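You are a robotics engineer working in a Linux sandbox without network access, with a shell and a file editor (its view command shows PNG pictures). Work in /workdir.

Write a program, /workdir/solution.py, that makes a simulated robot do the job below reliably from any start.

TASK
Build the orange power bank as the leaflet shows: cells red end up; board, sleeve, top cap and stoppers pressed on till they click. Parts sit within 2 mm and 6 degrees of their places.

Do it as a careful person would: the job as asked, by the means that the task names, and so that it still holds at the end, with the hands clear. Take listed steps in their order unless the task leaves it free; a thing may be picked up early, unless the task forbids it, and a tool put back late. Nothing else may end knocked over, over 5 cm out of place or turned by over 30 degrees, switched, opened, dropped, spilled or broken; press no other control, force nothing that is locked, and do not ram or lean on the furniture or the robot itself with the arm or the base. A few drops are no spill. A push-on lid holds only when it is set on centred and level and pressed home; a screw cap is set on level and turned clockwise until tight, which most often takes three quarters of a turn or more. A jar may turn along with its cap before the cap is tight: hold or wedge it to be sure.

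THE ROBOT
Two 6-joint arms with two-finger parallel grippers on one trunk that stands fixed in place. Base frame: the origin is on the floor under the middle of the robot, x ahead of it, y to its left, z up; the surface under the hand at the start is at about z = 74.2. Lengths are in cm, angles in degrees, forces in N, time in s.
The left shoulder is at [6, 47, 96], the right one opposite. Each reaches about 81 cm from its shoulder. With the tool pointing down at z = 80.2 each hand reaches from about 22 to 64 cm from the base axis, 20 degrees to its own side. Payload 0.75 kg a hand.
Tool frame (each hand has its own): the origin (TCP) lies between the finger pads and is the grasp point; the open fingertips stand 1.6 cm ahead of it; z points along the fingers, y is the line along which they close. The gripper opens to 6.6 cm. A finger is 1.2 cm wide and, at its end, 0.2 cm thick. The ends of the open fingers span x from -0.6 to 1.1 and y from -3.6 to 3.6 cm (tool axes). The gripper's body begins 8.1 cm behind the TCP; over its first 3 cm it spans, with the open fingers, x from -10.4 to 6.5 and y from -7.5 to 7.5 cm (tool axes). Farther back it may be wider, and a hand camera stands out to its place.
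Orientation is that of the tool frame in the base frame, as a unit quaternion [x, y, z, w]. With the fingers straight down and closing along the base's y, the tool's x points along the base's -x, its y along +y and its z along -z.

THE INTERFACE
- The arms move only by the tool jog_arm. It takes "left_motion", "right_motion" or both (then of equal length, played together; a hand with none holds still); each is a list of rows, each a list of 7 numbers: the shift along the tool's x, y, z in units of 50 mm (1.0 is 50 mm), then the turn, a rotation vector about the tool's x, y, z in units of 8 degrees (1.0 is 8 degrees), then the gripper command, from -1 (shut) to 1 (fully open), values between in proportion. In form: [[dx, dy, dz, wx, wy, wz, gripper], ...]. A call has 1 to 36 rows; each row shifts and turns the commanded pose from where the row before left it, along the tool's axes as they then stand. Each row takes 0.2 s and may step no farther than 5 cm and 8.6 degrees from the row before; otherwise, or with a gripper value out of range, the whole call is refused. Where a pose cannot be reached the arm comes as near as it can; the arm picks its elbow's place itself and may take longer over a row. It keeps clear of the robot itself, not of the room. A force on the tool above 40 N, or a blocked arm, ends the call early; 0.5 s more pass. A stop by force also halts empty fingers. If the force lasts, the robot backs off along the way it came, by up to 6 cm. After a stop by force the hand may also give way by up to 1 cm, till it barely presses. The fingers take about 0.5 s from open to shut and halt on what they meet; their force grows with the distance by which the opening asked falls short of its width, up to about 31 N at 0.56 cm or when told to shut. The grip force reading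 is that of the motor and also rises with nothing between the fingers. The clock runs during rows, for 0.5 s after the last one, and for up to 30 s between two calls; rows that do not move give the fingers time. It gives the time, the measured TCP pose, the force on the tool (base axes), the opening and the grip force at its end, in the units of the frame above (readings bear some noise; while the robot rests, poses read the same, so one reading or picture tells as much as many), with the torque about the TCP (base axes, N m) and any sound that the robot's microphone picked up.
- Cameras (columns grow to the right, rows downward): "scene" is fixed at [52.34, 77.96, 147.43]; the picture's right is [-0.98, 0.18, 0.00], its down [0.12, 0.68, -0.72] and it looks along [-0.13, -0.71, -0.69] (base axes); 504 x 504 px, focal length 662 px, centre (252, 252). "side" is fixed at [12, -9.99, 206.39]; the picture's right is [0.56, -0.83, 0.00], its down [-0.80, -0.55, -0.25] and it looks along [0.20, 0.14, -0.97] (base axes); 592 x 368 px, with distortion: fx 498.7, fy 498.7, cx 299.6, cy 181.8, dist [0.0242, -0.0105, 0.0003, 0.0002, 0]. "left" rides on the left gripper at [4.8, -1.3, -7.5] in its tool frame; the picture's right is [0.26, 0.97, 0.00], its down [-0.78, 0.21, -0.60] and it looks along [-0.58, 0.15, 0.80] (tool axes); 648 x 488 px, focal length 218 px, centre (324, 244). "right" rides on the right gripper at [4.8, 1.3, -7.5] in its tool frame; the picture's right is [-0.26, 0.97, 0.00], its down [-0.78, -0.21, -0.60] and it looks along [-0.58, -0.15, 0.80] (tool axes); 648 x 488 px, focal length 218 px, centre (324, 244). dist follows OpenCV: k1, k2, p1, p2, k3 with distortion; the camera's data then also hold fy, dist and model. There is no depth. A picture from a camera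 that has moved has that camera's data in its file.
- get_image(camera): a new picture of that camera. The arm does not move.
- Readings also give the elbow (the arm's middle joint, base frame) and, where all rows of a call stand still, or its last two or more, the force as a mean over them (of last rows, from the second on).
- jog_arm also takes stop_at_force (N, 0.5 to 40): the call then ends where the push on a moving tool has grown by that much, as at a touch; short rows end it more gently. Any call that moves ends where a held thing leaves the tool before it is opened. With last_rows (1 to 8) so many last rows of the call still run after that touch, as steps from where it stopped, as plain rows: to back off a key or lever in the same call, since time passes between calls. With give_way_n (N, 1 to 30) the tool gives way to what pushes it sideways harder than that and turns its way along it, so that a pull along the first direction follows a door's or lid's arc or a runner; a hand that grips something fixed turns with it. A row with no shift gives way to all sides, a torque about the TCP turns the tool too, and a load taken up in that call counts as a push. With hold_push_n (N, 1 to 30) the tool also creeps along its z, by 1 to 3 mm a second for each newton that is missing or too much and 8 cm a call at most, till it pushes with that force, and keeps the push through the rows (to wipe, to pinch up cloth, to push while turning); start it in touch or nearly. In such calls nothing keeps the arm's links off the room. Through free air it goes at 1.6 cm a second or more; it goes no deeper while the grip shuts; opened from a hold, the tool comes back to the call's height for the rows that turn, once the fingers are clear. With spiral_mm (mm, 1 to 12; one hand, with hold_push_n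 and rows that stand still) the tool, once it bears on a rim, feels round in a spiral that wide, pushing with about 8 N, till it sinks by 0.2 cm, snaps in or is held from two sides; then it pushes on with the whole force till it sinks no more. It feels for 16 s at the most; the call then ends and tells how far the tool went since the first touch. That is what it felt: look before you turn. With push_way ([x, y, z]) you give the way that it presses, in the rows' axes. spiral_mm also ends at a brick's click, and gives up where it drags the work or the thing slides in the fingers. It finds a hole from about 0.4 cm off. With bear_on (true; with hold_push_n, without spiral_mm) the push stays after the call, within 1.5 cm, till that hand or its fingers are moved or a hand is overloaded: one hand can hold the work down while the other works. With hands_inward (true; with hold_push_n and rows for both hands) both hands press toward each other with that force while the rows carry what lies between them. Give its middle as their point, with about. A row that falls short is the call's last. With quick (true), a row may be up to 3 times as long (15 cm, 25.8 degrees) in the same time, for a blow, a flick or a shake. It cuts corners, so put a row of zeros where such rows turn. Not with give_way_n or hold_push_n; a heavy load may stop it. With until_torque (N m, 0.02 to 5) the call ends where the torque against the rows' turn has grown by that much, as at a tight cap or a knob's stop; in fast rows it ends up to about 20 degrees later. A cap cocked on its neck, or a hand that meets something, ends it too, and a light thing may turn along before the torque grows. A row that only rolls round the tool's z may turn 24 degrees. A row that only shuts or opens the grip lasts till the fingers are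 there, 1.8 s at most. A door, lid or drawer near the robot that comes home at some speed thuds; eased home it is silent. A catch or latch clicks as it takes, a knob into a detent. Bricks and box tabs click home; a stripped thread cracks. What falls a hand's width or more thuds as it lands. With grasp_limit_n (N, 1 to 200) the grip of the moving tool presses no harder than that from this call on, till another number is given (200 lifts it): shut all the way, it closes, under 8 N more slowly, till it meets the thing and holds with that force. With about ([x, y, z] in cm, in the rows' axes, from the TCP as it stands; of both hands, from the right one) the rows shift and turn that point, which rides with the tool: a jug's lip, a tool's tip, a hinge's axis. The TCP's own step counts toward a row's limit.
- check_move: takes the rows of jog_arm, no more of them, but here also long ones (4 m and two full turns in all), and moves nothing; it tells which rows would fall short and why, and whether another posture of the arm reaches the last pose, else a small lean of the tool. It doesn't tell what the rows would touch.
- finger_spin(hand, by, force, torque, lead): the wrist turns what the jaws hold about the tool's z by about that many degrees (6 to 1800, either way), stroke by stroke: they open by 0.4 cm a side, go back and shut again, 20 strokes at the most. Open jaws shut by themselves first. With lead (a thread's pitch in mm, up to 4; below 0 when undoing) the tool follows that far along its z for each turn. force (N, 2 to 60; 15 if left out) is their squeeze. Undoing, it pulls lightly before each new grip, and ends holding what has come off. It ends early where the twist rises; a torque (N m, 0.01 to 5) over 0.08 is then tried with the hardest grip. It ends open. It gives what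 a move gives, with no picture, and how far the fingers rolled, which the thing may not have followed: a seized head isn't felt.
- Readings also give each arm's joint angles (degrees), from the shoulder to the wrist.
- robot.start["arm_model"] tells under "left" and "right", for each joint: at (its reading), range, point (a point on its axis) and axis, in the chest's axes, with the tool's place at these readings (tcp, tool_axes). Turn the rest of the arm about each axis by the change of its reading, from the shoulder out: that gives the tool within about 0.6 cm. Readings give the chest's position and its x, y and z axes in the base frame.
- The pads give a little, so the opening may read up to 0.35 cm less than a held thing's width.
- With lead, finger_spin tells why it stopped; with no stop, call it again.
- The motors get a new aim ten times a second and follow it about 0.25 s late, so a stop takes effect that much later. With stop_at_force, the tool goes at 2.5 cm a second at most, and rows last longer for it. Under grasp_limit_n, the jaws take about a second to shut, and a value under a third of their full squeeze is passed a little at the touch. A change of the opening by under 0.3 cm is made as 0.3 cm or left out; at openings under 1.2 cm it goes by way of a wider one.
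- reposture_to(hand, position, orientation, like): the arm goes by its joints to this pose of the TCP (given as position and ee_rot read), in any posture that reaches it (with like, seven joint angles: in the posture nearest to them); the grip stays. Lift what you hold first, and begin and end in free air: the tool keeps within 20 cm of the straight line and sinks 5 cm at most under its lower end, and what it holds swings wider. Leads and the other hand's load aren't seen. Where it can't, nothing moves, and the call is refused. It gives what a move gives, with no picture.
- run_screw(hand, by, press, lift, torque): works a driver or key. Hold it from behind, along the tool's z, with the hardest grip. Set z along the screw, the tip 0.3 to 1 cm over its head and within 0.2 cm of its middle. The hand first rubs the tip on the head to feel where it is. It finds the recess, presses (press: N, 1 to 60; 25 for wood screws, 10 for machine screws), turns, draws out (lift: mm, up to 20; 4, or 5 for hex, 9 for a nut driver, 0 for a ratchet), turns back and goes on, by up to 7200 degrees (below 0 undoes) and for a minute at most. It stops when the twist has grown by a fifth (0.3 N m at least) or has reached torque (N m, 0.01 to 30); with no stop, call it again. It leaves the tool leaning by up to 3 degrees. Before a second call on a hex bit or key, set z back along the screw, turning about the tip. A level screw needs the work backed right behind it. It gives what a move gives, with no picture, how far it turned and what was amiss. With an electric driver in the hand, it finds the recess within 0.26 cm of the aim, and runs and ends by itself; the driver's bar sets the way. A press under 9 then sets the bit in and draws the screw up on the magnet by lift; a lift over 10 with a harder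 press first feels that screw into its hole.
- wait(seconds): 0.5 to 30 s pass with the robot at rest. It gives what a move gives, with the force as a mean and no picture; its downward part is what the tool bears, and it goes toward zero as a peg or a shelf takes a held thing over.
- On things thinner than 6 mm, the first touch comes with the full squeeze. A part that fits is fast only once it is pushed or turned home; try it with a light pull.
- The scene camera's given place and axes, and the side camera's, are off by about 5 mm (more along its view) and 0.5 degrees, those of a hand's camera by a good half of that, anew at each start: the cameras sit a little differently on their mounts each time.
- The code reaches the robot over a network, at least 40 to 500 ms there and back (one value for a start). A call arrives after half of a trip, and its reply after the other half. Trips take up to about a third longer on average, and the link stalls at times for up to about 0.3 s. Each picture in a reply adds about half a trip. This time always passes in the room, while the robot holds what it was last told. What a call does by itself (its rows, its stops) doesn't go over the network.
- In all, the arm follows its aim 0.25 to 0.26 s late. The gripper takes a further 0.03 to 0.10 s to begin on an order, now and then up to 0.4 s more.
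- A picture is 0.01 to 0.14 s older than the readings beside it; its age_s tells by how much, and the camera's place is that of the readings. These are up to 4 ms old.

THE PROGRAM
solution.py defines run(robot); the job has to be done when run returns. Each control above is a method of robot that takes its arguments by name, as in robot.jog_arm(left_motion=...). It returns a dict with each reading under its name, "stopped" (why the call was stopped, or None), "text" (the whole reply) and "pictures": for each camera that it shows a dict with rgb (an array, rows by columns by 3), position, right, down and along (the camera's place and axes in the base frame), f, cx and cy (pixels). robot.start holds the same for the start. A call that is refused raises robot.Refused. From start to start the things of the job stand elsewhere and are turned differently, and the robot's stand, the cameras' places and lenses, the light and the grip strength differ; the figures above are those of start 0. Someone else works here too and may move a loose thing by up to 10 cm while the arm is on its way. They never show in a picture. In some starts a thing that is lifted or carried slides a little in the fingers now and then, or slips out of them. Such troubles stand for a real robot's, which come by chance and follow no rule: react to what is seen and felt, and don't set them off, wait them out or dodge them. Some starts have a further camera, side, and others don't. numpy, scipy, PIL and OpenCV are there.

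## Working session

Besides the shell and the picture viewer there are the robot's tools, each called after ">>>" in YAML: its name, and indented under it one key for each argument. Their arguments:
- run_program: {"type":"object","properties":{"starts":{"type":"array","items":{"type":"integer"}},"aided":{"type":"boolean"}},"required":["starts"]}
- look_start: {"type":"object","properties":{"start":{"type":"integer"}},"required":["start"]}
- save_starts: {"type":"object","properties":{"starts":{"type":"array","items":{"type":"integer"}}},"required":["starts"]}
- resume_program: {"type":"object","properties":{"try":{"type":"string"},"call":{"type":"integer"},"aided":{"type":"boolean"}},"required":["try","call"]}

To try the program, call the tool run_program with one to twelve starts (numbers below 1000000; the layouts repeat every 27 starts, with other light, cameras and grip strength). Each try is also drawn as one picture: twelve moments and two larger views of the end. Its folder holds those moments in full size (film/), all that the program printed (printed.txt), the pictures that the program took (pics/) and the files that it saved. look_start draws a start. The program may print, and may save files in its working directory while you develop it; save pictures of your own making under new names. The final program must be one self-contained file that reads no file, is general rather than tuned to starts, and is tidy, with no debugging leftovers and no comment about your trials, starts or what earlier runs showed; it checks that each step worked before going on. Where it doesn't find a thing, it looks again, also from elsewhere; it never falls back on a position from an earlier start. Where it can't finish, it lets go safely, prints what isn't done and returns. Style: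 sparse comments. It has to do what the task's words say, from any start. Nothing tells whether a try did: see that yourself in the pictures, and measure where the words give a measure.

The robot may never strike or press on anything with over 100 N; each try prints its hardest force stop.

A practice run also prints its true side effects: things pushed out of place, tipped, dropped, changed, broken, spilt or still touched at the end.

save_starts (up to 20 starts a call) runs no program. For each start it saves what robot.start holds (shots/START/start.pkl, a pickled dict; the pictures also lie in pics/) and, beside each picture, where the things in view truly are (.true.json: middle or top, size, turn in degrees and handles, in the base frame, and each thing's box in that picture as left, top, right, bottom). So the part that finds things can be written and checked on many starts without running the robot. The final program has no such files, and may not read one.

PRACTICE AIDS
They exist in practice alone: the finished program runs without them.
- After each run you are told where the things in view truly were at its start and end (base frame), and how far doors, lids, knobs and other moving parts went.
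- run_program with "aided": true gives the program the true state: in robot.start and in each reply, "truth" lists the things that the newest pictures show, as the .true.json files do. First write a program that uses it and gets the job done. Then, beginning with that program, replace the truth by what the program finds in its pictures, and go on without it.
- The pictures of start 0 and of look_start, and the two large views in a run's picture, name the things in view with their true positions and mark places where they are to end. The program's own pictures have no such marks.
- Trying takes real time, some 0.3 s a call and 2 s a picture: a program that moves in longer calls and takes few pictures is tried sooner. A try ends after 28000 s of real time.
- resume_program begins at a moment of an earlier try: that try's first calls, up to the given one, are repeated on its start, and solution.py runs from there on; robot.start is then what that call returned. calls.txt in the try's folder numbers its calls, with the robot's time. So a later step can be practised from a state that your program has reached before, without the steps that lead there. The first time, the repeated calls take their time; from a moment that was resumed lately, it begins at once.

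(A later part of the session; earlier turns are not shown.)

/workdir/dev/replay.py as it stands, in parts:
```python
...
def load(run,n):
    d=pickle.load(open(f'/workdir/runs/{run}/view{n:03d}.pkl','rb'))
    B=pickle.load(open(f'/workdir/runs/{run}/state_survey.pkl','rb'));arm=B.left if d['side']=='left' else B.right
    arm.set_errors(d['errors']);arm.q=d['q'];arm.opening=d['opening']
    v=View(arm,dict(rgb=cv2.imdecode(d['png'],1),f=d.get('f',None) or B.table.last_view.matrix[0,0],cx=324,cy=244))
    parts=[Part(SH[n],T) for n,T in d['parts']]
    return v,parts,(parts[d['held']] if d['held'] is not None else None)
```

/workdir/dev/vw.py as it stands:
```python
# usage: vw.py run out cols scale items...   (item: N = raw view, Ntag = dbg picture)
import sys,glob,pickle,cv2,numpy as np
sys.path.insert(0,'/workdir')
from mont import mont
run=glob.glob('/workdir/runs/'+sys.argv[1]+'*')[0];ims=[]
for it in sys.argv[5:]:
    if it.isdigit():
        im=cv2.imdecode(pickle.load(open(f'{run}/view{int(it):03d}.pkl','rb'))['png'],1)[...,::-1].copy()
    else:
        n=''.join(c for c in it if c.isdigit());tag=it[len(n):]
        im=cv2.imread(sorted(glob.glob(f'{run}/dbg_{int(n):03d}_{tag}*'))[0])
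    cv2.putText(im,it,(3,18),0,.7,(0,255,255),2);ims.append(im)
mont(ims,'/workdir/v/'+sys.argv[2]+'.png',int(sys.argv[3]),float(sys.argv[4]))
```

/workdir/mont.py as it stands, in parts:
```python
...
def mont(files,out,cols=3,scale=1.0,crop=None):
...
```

>>> run_program:
  starts: [139]
  aided: true

```text
start 139: the program ran to its end; ended at 62 s after 51 calls; force stops 0; side effects: none; picture: runs/032_start139/film.png
truly, at the start (base frame, cm): cell carrier middle [53.9, -3.7, 75.4], turned -165.0 degrees; lithium cell middle [49.2, 37.9, 77.4], turned 5.0 degrees; lithium cell middle [46.7, 20.9, 77.4], turned 171.0 degrees; lithium cell middle [44.6, 13.6, 77.4], turned 169.0 degrees; lithium cell middle [42.4, 39.4, 77.4], turned -149.0 degrees; lithium cell middle [31.7, 23.0, 77.4], turned 95.0 degrees; lithium cell middle [27.6, 22.7, 77.4], turned -57.0 degrees; contact frame middle [34.9, -4.7, 74.8], turned -167.0 degrees; charger board middle [45.1, 6.9, 75.0], turned -131.0 degrees; case sleeve middle [57.8, 19.4, 76.8], turned -120.0 degrees; top cap middle [27.7, 31.7, 74.7], turned 133.0 degrees; dust stopper middle [43.3, 0.8, 74.8], turned 152.0 degrees; dust stopper middle [59.1, 7.5, 74.7], turned 89.0 degrees; upper cover middle [28.5, -14.0, 74.7], turned -90.0 degrees; back shell middle [45.5, -14.5, 75.1], turned -90.0 degrees; flex cable middle [40.0, -24.0, 74.8], turned -90.0 degrees
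truly, at the end (base frame, cm): cell carrier middle [53.9, -3.7, 75.4], turned -165.0 degrees; lithium cell middle [49.2, 37.9, 77.4], turned 5.0 degrees; lithium cell middle [46.7, 20.9, 77.4], turned 171.0 degrees; lithium cell middle [44.6, 13.6, 77.4], turned 169.0 degrees; lithium cell middle [42.4, 39.4, 77.4], turned -149.0 degrees; lithium cell middle [31.7, 23.0, 77.4], turned 95.0 degrees; lithium cell middle [27.6, 22.7, 77.4], turned -57.0 degrees; contact frame middle [34.9, -4.7, 74.8], turned -167.0 degrees; charger board middle [45.1, 6.9, 75.0], turned -131.0 degrees; case sleeve middle [57.8, 19.4, 76.8], turned -120.0 degrees; top cap middle [27.7, 31.7, 74.7], turned 133.0 degrees; dust stopper middle [43.3, 0.8, 74.8], turned 152.0 degrees; dust stopper middle [59.1, 7.5, 74.7], turned 89.0 degrees; upper cover middle [28.5, -14.0, 74.7], turned -90.0 degrees; back shell middle [45.5, -14.5, 75.1], turned -90.0 degrees; flex cable middle [40.0, -24.0, 74.8], turned -90.0 degrees
est [ 0.22 -0.05  0.43 -0.06 -0.1  -0.09] [-0.13  0.26  0.04  0.2   0.3  -0.09]
est [ 0.13  0.09  0.28 -0.07 -0.11 -0.09] [-0.2   0.21 -0.03  0.2   0.3  -0.2 ]
sync 11.2 None ['t: 11.2'] [-0.16  0.11 -0.32] [-0.01  0.46 -0.08  0.22 -0.19  0.11]
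synced [-0.13  0.11 -0.24 -0.01  0.32  0.01] [-0.35  0.3  -0.7   0.31  0.8  -0.06]
sync 17.2 None ['t: 17.2'] [-0.35  0.3  -0.68] [-0.    0.01 -0.07 -0.    0.1  -0.  ]
synced [ 0.    0.08 -0.2   0.01  0.32 -0.02] [-0.53  0.37 -0.48  0.3   0.78 -0.09]
stopped True [41.71 25.2  94.61]
after stop [ 0.05  0.05  0.49 -0.33 -0.38 -0.11] [-0.17  0.18  0.17 -0.1  -0.01 -0.11]
stopped True [42.01 25.1  94.99]
after stop [ 0.18 -0.15  0.74 -0.74 -0.96  0.11] [-0.29  0.33  0.18 -0.48 -0.47  0.07]
sync 37.9 None ['t: 37.9'] [-0.34  0.27 -0.6 ] [ 0.14  1.39 -0.49 -0.11  0.51  0.26]
synced [-0.07  0.11 -0.15  0.11  0.18  0.12] [-0.55  0.2  -0.77  0.48  0.78 -0.02]
stopped True [41.7  25.03 94.32]
after stop [ 0.17 -0.    0.51 -0.5  -0.79 -0.14] [-0.04  0.27  0.26 -0.31 -0.35 -0.11]
sync 51.1 None ['t: 51.1'] [-0.2   0.22 -0.44] [ 0.22  1.   -0.08 -0.11  0.21  0.29]
synced [-0.02  0.09 -0.28  0.23  0.35 -0.1 ] [-0.42  0.21 -0.76  0.52  0.86 -0.23]
sync 57.1 None ['t: 57.1'] [-0.44  0.22 -0.54] [-0.    0.11  0.01 -0.01  0.01  0.  ]
synced [-0.04 -0.   -0.14  0.24  0.35 -0.23] [-0.51  0.34 -0.51  0.52  0.84 -0.13]
```

```bash
cd /workdir && sed -n 318,385p runs/031_start143/log.txt | grep -vE "there\?|^ \[" | sed -E 's/ bias.*//' | cut -c1-120 | head -70; python dev/vw.py 031_start143 a 4 0.62 127see 128held 129held 130see 131see 132see 133held 134held
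```

```text
== restage stopper left 15.8 [58.69  5.43 74.06] -> [44.45 12.8  74.2 ] [0. 0. 1.] lean 39 skew -10
  see stopper #127 [0.03 0.04 0.  ] [-0.1 -0.1  0.4] 0.92 51
  grip [-0.   -0.04  0.03] [-0.23  0.3   0.01] 1.62 32.6
  held stopper #128 [ 0.13 -0.09 -0.55] [-0.5 14.2 -0.3] 0.73 34
  put (array([30.37,  6.64, 74.7 ]), array([-1.,  0.,  0.]))
  held stopper #129 [0.03 0.01 0.01] [ 0.1 -3.  -0.3] 0.69 26
  see stopper #130 [ 0.09  0.12 -0.  ] [ 0.  -0.  -0.7] 0.65 52
== stopper 2 14.8 [30.48  6.75 74.7 ] lean 42 1.8 2.0
  see stopper #131 [ 0.62  0.12 -0.01] [-0.1 -0.   2.4] 0.87 56
  see stopper #132 [ 0.46  0.19 -0.04] [-0.  -0.   2.2] 0.72 56
  grip [ 0.05 -0.07  0.01] [ 0.19  0.01 -0.09] 1.62 33.5
  held stopper #133 [-0.12 -0.04  0.17] [-0.5  2.   0.1] 0.95 27
  held stopper #134 [-0.04  0.04 -0.06] [ 3.8  4.  -0.2] 0.68 26
  stack stack #134 [-0.02  0.1   0.01] [-0.  0. -0.] 0.94 94
  above [ 0.02 -0.04  0.04]
  enter [ 0.09 -0.07  0.55] [-6.9  4.1 11.1]
  held stopper #135 [-0.01  0.01  0.02] [ 0.7  0.7 -0.3] 0.98 17
  stack stack #135 [-0.02 -0.04  0.02] [-0.   0.  -0.3] 0.71 126
  above [ 0.05 -0.01  0.07]
  enter [ 0.11 -0.    0.55] [-5.9  3.1 11.8]
  held stopper #136 [-0.    0.    0.02] [ 0.5  0.6 -0.2] 0.98 17
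  stack stack #136 [ 0.02 -0.01  0.02] [-0.  0. -0.] 0.74 128
  above [ 0.03 -0.02  0.07]
  enter [ 0.04 -0.01  0.57] [-5.6  4.3 11.3]
  held stopper #137 [ 0.01 -0.01  0.02] [-0.2 -0.2 -0.1] 0.76 26
  stack stack #137 [-0.    0.02  0.03] [-0.  0.  0.] 0.74 130
  above [ 0.03 -0.03  0.06]
  enter [ 0.12 -0.09  0.58] [-6.4  4.9 13.3]
  held stopper #138 [-0.05  0.05  0.04] [4.8 4.9 0.1] 0.91 26
  stack stack #138 [ 0.   -0.01  0.03] [-0.  0. -0.] 0.74 130
  above [-0.03  0.02 -0.09]
  enter [ 0.07 -0.06  0.5 ] [-5.9  5.5 15.7]
!!  stopper 2 the stopper does not go in
   at call 587
  held stopper #139 [-0.01  0.01  0.12] [0.9 1.  0. ] 0.86 17
  put (array([41.45, 39.8 , 74.2 ]), array([0., 0., 1.]))
  held stopper #144 [0.   0.01 0.15] [-0.9  0.5  0.1] 0.91 17
  see stopper #145 [-0.13 -0.24 -0.  ] [-0.   0.   0.1] 0.81 42
== stopper 2 2.5 [41.7  39.65 74.2 ] lean 0 1.0 0.0
  see stopper #146 [-0.02  0.02  0.  ] [ 0.  -0.1 -0.5] 0.86 52
  grip [ 0.08 -0.02 -0.  ] [-0.04  0.27 -0.25] 0.84 33.0
  held stopper #147 [ 0.38 -0.23 -0.53] [-11.  -18.6   0.1] 0.80 17
  held stopper #148 [-0.13 -0.07  0.34] [ 0.5 -0.1 -0.3] 0.74 14
  stack stack #148 [ 0.06 -0.05  0.02] [0.  0.  0.7] 0.73 130
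  above [-0.03  0.04 -0.06]
  enter [ 0.13 -0.02  0.3 ] [-7.3  3.2  7.6]
  lower [0.1  0.12 0.3 ] [ 2.   2.4 12. ]
  held stopper #149 [ 0.01 -0.01  0.01] [ 0.7 -0.6  0. ] 0.76 14
  seen [ 0.17  0.01  0.31  0.36 -0.05  0.25]
   push 6 [ 0.6  2.1 17.2] [-0.01 -0.02 -0.04] 0.56 False
   push 12 [-1.7  1.9 17.6] [-0.04  0.05 -0.28] 0.33 False
   push 18 [-0.8  1.2 23.2] [-0.03  0.04 -0.29] 0.31 False
   push 23 [-0.1  0.4 26.1] [-0.02  0.03 -0.32] 0.29 False
   push 25 [ 1.6  0.6 28.8] [-0.01  0.   -0.38] 0.23 False
  stack stack #150 [ 0.09 -0.09  0.01] [ 0.   0.  -0.1] 0.75 81
  placed stopper #150 [-0.3  -0.05 -0.  ] [0.7 1.9 1.2] 0.62 49
   push 6 [ 1.7 -2.   7.2] [-0.12  0.06 -0.26] 0.08 False
   push 12 [-0.3  0.5 11. ] [-0.33  0.26 -0.61] -0.27 False
   TEXT heard: thud, thud
  pushed -0.57 [-1.5  0.7  3. ] False
   TEXT heard: thud
  stack stack #151 [-0.02  0.02  0.02] [-0.  0. -0.] 0.91 108
  placed stopper #151 [0.01 0.29 0.  ] [1.1 0.9 0. ] 0.37 53
!!  stopper 2 the stopper is not seen in its seat
```

View /workdir/v/a.png

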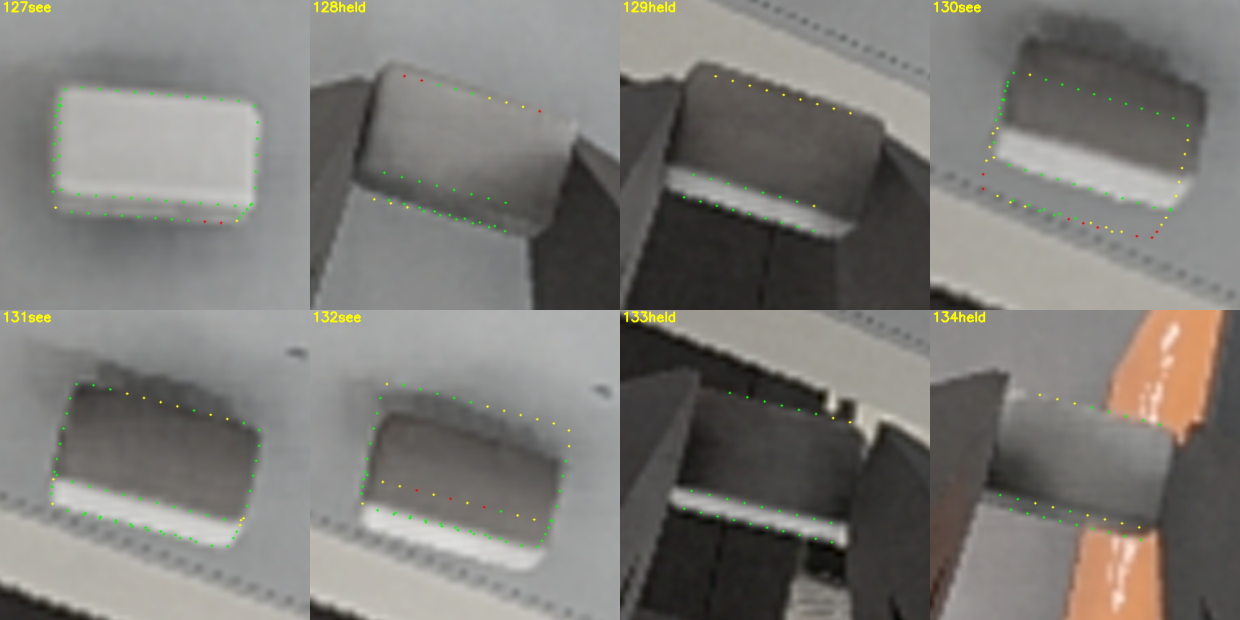

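```bash
cd /workdir && grep -E "hint stopper|inspect" runs/031_start142/log.txt | sed -E 's/inspect[0-9]+/I/' | awk '!s[$0]++' | head -40 | cut -c1-110; echo; for r in runs/031_*; do echo $r; awk '/^== stopper/{f=1} /^####|^!!/{if(f)print s; f=0; s=""} f&&/held stopper/{gsub(/ +/," ");s=s"|"$0} f&&/pushed|enter/{gsub(/ +/," ");sub(/\] \[.*/,"]");s=s"|"$0}' $r/log.txt | sed -E 's/ held stopper #[0-9]+//g' | cut -c1-330; done
```

```text
     hint stopper [59.47  6.17 74.8 ] [-0. -0. -1.] 0.58 149
     hint stopper [46.84  6.02 74.79] [0. 0. 1.] 0.81 159
     hint stopper [23.7  38.42 74.7 ] [-1.  0.  0.] 0.45 165
     hint stopper [45.6  42.76 74.7 ] [-1. -0.  0.] 0.37 125
     hint stopper [57.98 39.24 74.71] [-1.  0.  0.] 0.42 139
     hint stopper [35.55 42.11 74.8 ] [0. 0. 1.] 0.45 111
     hint stopper [26.79 17.6  75.1 ] [ 0.  1. -0.] 0.46 80
     hint stopper [34.45 21.82 75.1 ] [-0.  1. -0.] 0.64 53
     hint stopper [46.87  6.01 74.77] [-0.  0.  1.] 0.82 206
  I stopper #18 [ 0.03 -0.01 -0.01] [-0.   0.1  0.4] 0.82 206
     hint stopper [59.61  6.15 74.69] [-1. -0.  0.] 0.46 206
  I stopper #22 [ 0.14 -0.02 -0.11] [-122.5  -18.1 -123.6] 0.46 206
     hint stopper [19.09 36.84 74.7 ] [-1. -0.  0.] 0.30 144
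     hint stopper [26.74 16.74 75.1 ] [-0.  1.  0.] 0.63 56
  I stopper #26 [-0.05 -0.86 -0.  ] [-0.   0.  23.1] 0.63 56
     hint stopper [28.09 16.48 74.7 ] [-1. -0.  0.] 0.15 129
     hint stopper [19.77 37.46 74.8 ] [ 0. -0.  1.] 0.54 18
     hint stopper [58.41  6.31 74.8 ] [ 0. -0.  1.] 0.71 23
     hint stopper [23.52 41.26 74.7 ] [-1. -0.  0.] 0.51 71
     hint stopper [19.25 11.59 74.8 ] [-0.  0. -1.] 0.22 120
     hint stopper [23.27 37.76 74.7 ] [-1.  0.  0.] 0.53 50
     hint stopper [35.03 29.18 75.1 ] [0. 1. 0.] 0.71 32
     hint stopper [27.28 20.21 75.1 ] [-0.  1. -0.] 0.09 118
     hint stopper [34.38 34.53 83.91] [-0.22  0.05  0.97] 0.72 55
     hint stopper [30.89 16.92 75.54] [-0.07  0.08  0.99] 0.41 145
     hint stopper [29.96 17.33 74.69] [-1.  0. -0.] 0.45 57
     hint stopper [30.79 12.7  75.59] [-0.95 -0.03 -0.31] 0.49 135
     hint stopper [30.79 12.7  75.58] [-0.95 -0.03 -0.31] 0.49 142
     hint stopper [29.96 17.34 74.69] [-1.  0. -0.] 0.45 57
     hint stopper [30.41 17.42 75.39] [ 0.    0.16 -0.99] 0.34 101
     hint stopper [30.72 12.51 74.7 ] [1. 0. 0.] 0.46 85
     hint stopper [30.71 12.53 74.7 ] [-1.  0.  0.] 0.48 85
     hint stopper [30.76 12.25 75.3 ] [0.96 0.17 0.23] 0.42 142
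     hint stopper [30.71 12.5  74.7 ] [-1. -0.  0.] 0.47 85
     hint stopper [30.72 12.5  74.7 ] [1. 0. 0.] 0.46 85
     hint stopper [30.71 12.52 74.7 ] [-1. -0.  0.] 0.47 85
     hint stopper [33.64 32.97 83.82] [ 0.01 -0.01 -1.  ] 0.38 125
  I stopper #98 [-0.74 -1.56 -0.1 ] [-140.1  -99.4   14.9] 0.38 125
     hint stopper [31.15 12.45 74.71] [-1.  0.  0.] 0.41 121
  I stopper #102 [ 0.36 -0.25 -0.88] [  3.2 -28.2 177.6] 0.41 121

runs/031_start135

| [-0. -0.09 0.04] [-4. 0.3 0.4] 0.77 32| [ 0. 0.02 -0.04] [ 1.2 -0.2 -0.2] 0.87 34| enter [ 0.13 -0.03 0.19]| [-0. 0.03 0.06] [2. 0.3 0.5] 0.97 25
| [ 0.02 0.01 -0.01] [ 0.2 -0.1 -0.2] 0.78 27| [-0.04 -0. 0.02] [-0.1 3.7 0.1] 0.79 27| enter [ 0.05 -0.11 0.24]| [-0.05 -0. 0.07] [-0.1 2.7 -0. ] 0.85 22
runs/031_start136
runs/031_start137
runs/031_start138
| [ 0.05 -0.01 -0.05] [ 0.1 0.5 -0. ] 0.91 31| [ 0.01 -0.03 -0.07] [-0.9 -0.1 0.3] 0.91 31| enter [-0.03 -0.04 0.03]| [-0.01 0.04 0.1 ] [-0.3 0. 0.2] 0.83 25
| [-0.02 -0.01 0.04] [-4.4 6.2 0. ] 0.93 23| [ 0.01 -0.02 -0.07] [-2. -0.7 -0.2] 0.80 23| enter [ 0.01 -0. 0.09]| [-0.01 0.02 0.08] [-2.8 -0.8 -0. ] 0.80 25| pushed 0.26 [-4.6 3.3 5. ] False| pushed 0.17 [ 0.1 -0.4 3. ] True
runs/031_start139



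| [ 0.02 -0.03 -0.08] [-0.8 -0.5 0. ] 0.80 33| [-0.01 0.02 -0. ] [ 2.1 0.5 -0.3] 0.81 33| enter [-0.1 0.06 0.63]| [-0. 0.01 0.07] [ 0.6 -0.1 -0.5] 0.85 34| enter [-0.14 0.3 0.53]| [-0.01 0.04 0.09] [ 1. 0.2 -0.2] 0.89 35| enter [-0.16 0.2 0.63]| [-0.01 0.02 0.04] [-0.6 -0.2 -0.2] 0.86 35| enter [-0.03 0.12 0.63]| [-0.01 0.02 0.0
| [ 0.03 -0.03 -0.07] [-0.1 -0.1 -0. ] 0.90 33
runs/031_start140
| [ 0.02 -0. 0.08] [0.8 0.4 0.1] 0.95 16| [-0.03 -0.02 -0.03] [-1. 3.7 0.1] 0.82 19| enter [-0.02 -0.04 0.17]| [-0.03 -0.01 0.05] [-0.3 1. 0. ] 0.93 13| pushed 0.21 [ 2.9 -3.8 3.5] True
| [ 0.09 -0.02 0.08] [-0.9 -1.9 -0.2] 0.79 20| [-0.06 -0.04 0.04] [-2.4 8.2 0.1] 0.97 21| enter [0. 0.04 0.23]| [ 0.05 0.04 -0.06] [ 2.2 -8.5 -0.1] 0.93 20
runs/031_start141
| [ 0.02 -0.02 -0.11] [0.3 0.4 0.2] 0.94 31| [0.02 0.02 0.02] [ 2.5 -1.6 0.2] 0.86 32| enter [ 0.03 -0.04 0.1 ]| [0.02 0.03 0.07] [ 0.6 -0.4 -0.1] 0.93 24
| [ 0. 0.02 -0.06] [ 1.8 -0.3 0.2] 0.85 23| [-0.03 -0.05 0.11] [-5.5 3.6 0.4] 0.93 32| enter [ 0.07 -0.05 0.17]| [-0. -0. -0.04] [-2.3 1.6 0. ] 0.99 26| pushed 0.34 [ 1.8 -1.1 -0.8] True
runs/031_start142
| [0.01 0.01 0.01] [0.9 0.6 0.1] 0.78 16| [-0. 0.01 -0.02] [0.5 1.8 0. ] 0.82 16| enter [ 0.07 -0.03 0.14]| [-0.03 0.01 0.04] [ 0.3 0.7 -0.1] 0.95 12| pushed 0.21 [-0.1 0.3 1.6] True
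| [-0.01 -0.03 -0.02] [-4.6 1.7 -0. ] 0.94 24| [-0.14 -0.1 -0.3 ] [-29.9 8.9 0. ] 0.81 33
| [-0. 0.12 -0.14] [ 4.3 0.2 -0. ] 0.64 15| [-0. 0.03 -0.03] [-0. -0.7 -0.1] 0.77 18
| [-0.05 0.01 -0.16] [0.8 1.1 0.2] 0.84 18| [-0.02 -0.01 0. ] [0.8 3.2 0.2] 0.88 18
runs/031_start143
| [ 0.04 -0.01 0.05] [0. 3.4 0.1] 0.84 18| [-0.01 -0.01 -0.01] [-1.2 1.3 0. ] 0.86 18| enter [-0.01 -0.03 0.16]| [-0.01 -0.02 0.05] [-0.2 0.1 0.1] 0.98 14| pushed 0.15 [-0.6 0.4 -0.2] True

| [-0.12 -0.04 0.17] [-0.5 2. 0.1] 0.95 27| [-0.04 0.04 -0.06] [ 3.8 4. -0.2] 0.68 26| enter [ 0.09 -0.07 0.55]| [-0.01 0.01 0.02] [ 0.7 0.7 -0.3] 0.98 17| enter [ 0.11 -0. 0.55]| [-0. 0. 0.02] [ 0.5 0.6 -0.2] 0.98 17| enter [ 0.04 -0.01 0.57]| [ 0.01 -0.01 0.02] [-0.2 -0.2 -0.1] 0.76 26| enter [ 0.12 -0.09 0.58]| [-0.05 0.05 0.
| [ 0.38 -0.23 -0.53] [-11. -18.6 0.1] 0.80 17| [-0.13 -0.07 0.34] [ 0.5 -0.1 -0.3] 0.74 14| enter [ 0.13 -0.02 0.3 ]| [ 0.01 -0.01 0.01] [ 0.7 -0.6 0. ] 0.76 14| pushed -0.57 [-1.5 0.7 3. ] False
```

```bash
cd /workdir && python - <<'EOF'
import glob,cv2,sys
sys.path.insert(0,'/workdir')
from mont import mont
ims=[cv2.imread(f) for f in sorted(glob.glob('runs/031_start142/dbg_022_inspect*'))+sorted(glob.glob('runs/031_start142/dbg_026_inspect*'))]
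mont(ims,'v/a.png',4,.62)
import json
for n in (7,21,4):
    d=json.load(open(glob.glob(f'/workdir/shots/{n}/pics/*scene.true.json')[0]))
    for t in d if isinstance(d,list) else d.get('things',[]):
        if 'stopper' in t['name']: print(n,t)
EOF
```

```text
7 {'name': 'dust stopper', 'centre': [46.9, 6.0, 74.8], 'size': [1.0, 1.8, 1.2], 'yaw': 32.0, 'tilt': 0, 'foot_top_z': [74.2, 75.4], 'box': [297, 380, 308, 394]}
7 {'name': 'dust stopper', 'centre': [59.4, 6.0, 74.5], 'size': [1.0, 1.8, 1.2], 'yaw': -9.0, 'tilt': 90, 'foot_top_z': [74.0, 75.0], 'box': [389, 395, 400, 410]}
21 {'name': 'dust stopper', 'centre': [36.9, 5.1, 74.8], 'size': [1.0, 1.8, 1.2], 'yaw': -152.0, 'tilt': 0, 'foot_top_z': [74.2, 75.4], 'box': [191, 321, 198, 332]}
21 {'name': 'dust stopper', 'centre': [58.8, -2.0, 74.7], 'size': [1.0, 1.8, 1.2], 'yaw': 0.0, 'tilt': 92, 'foot_top_z': [74.0, 75.3], 'box': [267, 427, 279, 440]}
4 {'name': 'dust stopper', 'centre': [43.3, 0.8, 74.8], 'size': [1.0, 1.8, 1.2], 'yaw': 152.0, 'tilt': 0, 'foot_top_z': [74.2, 75.4], 'box': [218, 357, 232, 371]}
4 {'name': 'dust stopper', 'centre': [59.1, 7.5, 74.7], 'size': [1.0, 1.8, 1.2], 'yaw': 89.0, 'tilt': 12, 'foot_top_z': [73.9, 75.5], 'box': [345, 350, 359, 362]}
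```

View /workdir/v/a.png

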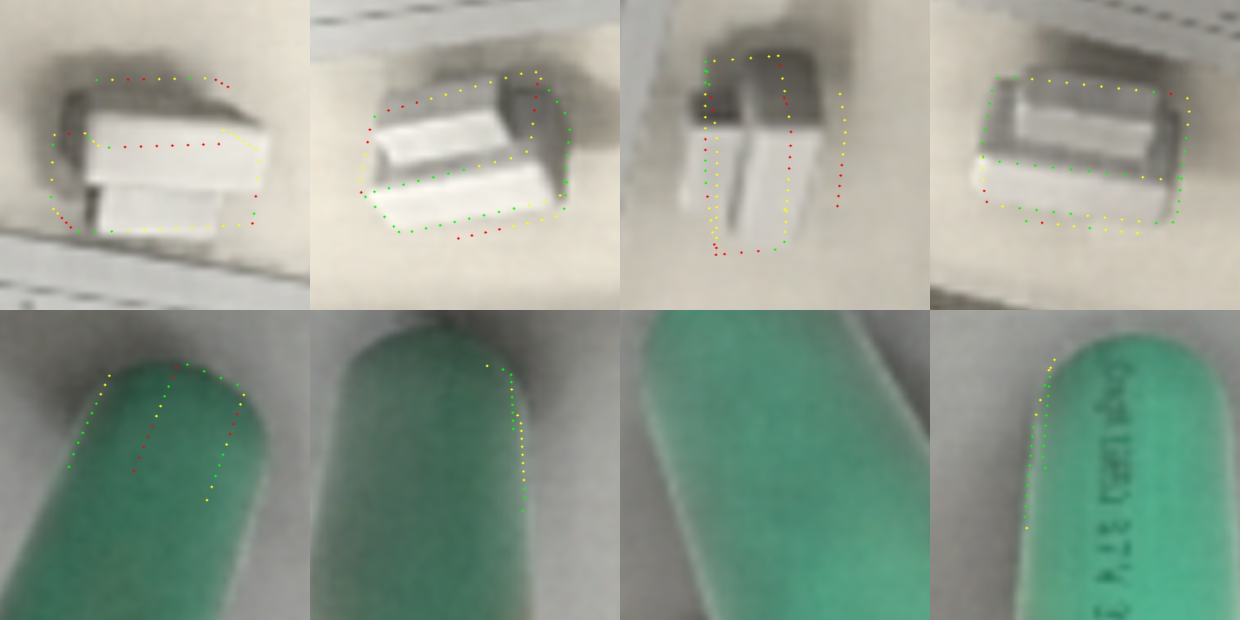

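```bash
cd /workdir && grep -nE "there\? stack|hint stack|stack stack|==|!!|TEXT|####" runs/031_start142/log.txt | sed -n '/done 11/,$p' | sed -E 's/ +/ /g' | cut -c1-120 | head -60
```

```text
228:#### done 11 call 352 t 595.4
229:== stopper 1 3.3 [46.87 6.01 74.17] lean 6 1.0 0.0
235: stack stack #86 [0. 0.09 0.03] [0. 0.1 0.2] 0.70 158
244: stack stack #88 [ 0.09 -0.05 0.01] [ 0. 0. -0.1] 0.70 129
247: TEXT heard: snap
250: stack stack #89 [-0.03 -0.01 0.01] [0. 0.1 0.5] 0.81 135
252:#### done 12 call 396 t 647.0
253:== restage stopper left 11.5 [26.73 17.34 75.1 ] -> [40.15 13.48 74.2 ] [-0. 0. 1.] lean 36 skew 0
255:!! stopper 2 the stopper is not where it was
257: there? stack [33.66 33.14 74.2 ] 0.80 438
383: there? stack [33.66 33.14 74.2 ] 0.75 943
462:!! stopper 2 the stopper cannot be reached
464: there? stack [33.66 33.14 74.2 ] 0.66 704
616: there? stack [33.66 33.14 74.2 ] 0.75 941
643:== stopper 2 13.1 [33.27 31.88 84.17] lean 36 1.8 2.0
649: stack stack #181 [-0.07 0.66 0. ] [-0. -0. -7.1] 0.08 132
650:!! stopper 2 the stack is not where it was
653: TEXT heard: pop
654: there? stack [33.66 33.14 74.2 ] 0.06 653
655: hint stack [22.54 42.81 78.63] [ 0.03 -0.05 1. ] 0.14 417
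656: hint stack [36.37 38.62 77.69] [ 0. -0. 1.] 0.11 525
657: hint stack [26.86 29.09 78.52] [-0.01 0.04 1. ] 0.08 409
658: hint stack [52.39 14.52 77.7 ] [-0. 0. 1.] 0.10 146
664:== stopper 2 2.3 [40.53 13.59 74.2 ] lean 0 1.0 0.0
671: stack stack #193 [ 0.92 0.83 -0. ] [ -0. -0. -11.5] 0.08 84
672:!! stopper 2 the stack is not where it was
675: there? stack [33.66 33.14 74.2 ] 0.08 611
676: hint stack [31.01 23.36 78.46] [0.02 0.01 1. ] 0.07 436
677: hint stack [19.44 40.11 78.4 ] [-0. 0.08 1. ] 0.17 382
678: hint stack [20.84 30.32 77.71] [-0. -0. 1.] 0.09 621
679: hint stack [34.24 33.58 77.73] [-0. 0. 1.] 0.11 625
683:== stopper 2 2.3 [40.7 14.28 74.2 ] lean 0 1.0 0.0
689: stack stack #203 [ 0.9 -0.93 0. ] [ 0. -0. 5.1] 0.11 80
690:!! stopper 2 the stack is not where it was
693: there? stack [33.66 33.14 74.2 ] 0.08 670
694: hint stack [34.86 36.11 77.78] [0.01 0. 1. ] 0.54 696
695: hint stack [19.88 33.25 77.68] [0. 0. 1.] 0.07 615
696: hint stack [17.83 45.33 77.69] [ 0. -0. 1.] 0.14 376
697: hint stack [20.43 10.71 77.7 ] [0. 0. 1.] 0.14 171
700:== stopper 2 2.3 [40.34 13.59 74.19] lean 0 1.0 0.0
706: stack stack #213 [ 0.05 -0.02 0.02] [-0. 0.1 0.3] 0.85 93
714: stack stack #215 [ 0.14 -0.06 0.02] [-0. 0.1 -0.6] 0.83 123
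716:== stopper 2 3.1 [34.62 38.01 83.8 ] lean 0 1.0 0.0
722: stack stack #218 [ 0.03 -0.05 0.03] [-0. 0. -0.] 0.86 133
726: stack stack #219 [-0.01 0.01 0.03] [-0. 0.1 -0.1] 0.85 132
735: stack stack #221 [0.09 0.02 0.01] [ 0. -0. -0.4] 0.58 111
743: stack stack #222 [ 0.02 -0. 0.01] [-0. 0.1 0.1] 0.81 108
752: stack stack #223 [0.03 0.01 0.01] [-0. 0.1 0. ] 0.80 107
754:== stopper 2 4.6 [34.79 37.99 83.4 ] lean 0 1.0 0.0
760: stack stack #226 [ 0.02 -0.06 0.03] [-0. 0. -0.3] 0.83 144
769: stack stack #228 [ 0.09 -0.02 0.01] [-0. 0. -0.4] 0.73 99
777: stack stack #229 [-0.01 -0. 0.02] [-0. 0.1 0. ] 0.81 117
786: stack stack #230 [ 0.01 -0.02 0.01] [-0. 0.1 0.4] 0.83 104
788:== stopper 2 3.9 [34.9 37.88 83.5 ] lean 0 1.0 0.0
794: stack stack #233 [ 0.01 -0.05 0.02] [-0. 0.1 -0.1] 0.77 120
804: stack stack #235 [ 0.07 -0. 0.02] [-0. 0.1 -0.4] 0.81 126
812: stack stack #236 [0.05 0.02 0.01] [-0. 0. 0.] 0.82 107
822: stack stack #237 [-0.01 -0.01 0.01] [-0. 0.1 0.2] 0.83 108
824:== stopper 2 4.6 [35.01 37.83 83.4 ] lean 0 1.0 0.0
830: stack stack #240 [ 0.01 -0.06 0.03] [-0. 0.1 -0.3] 0.84 134
```

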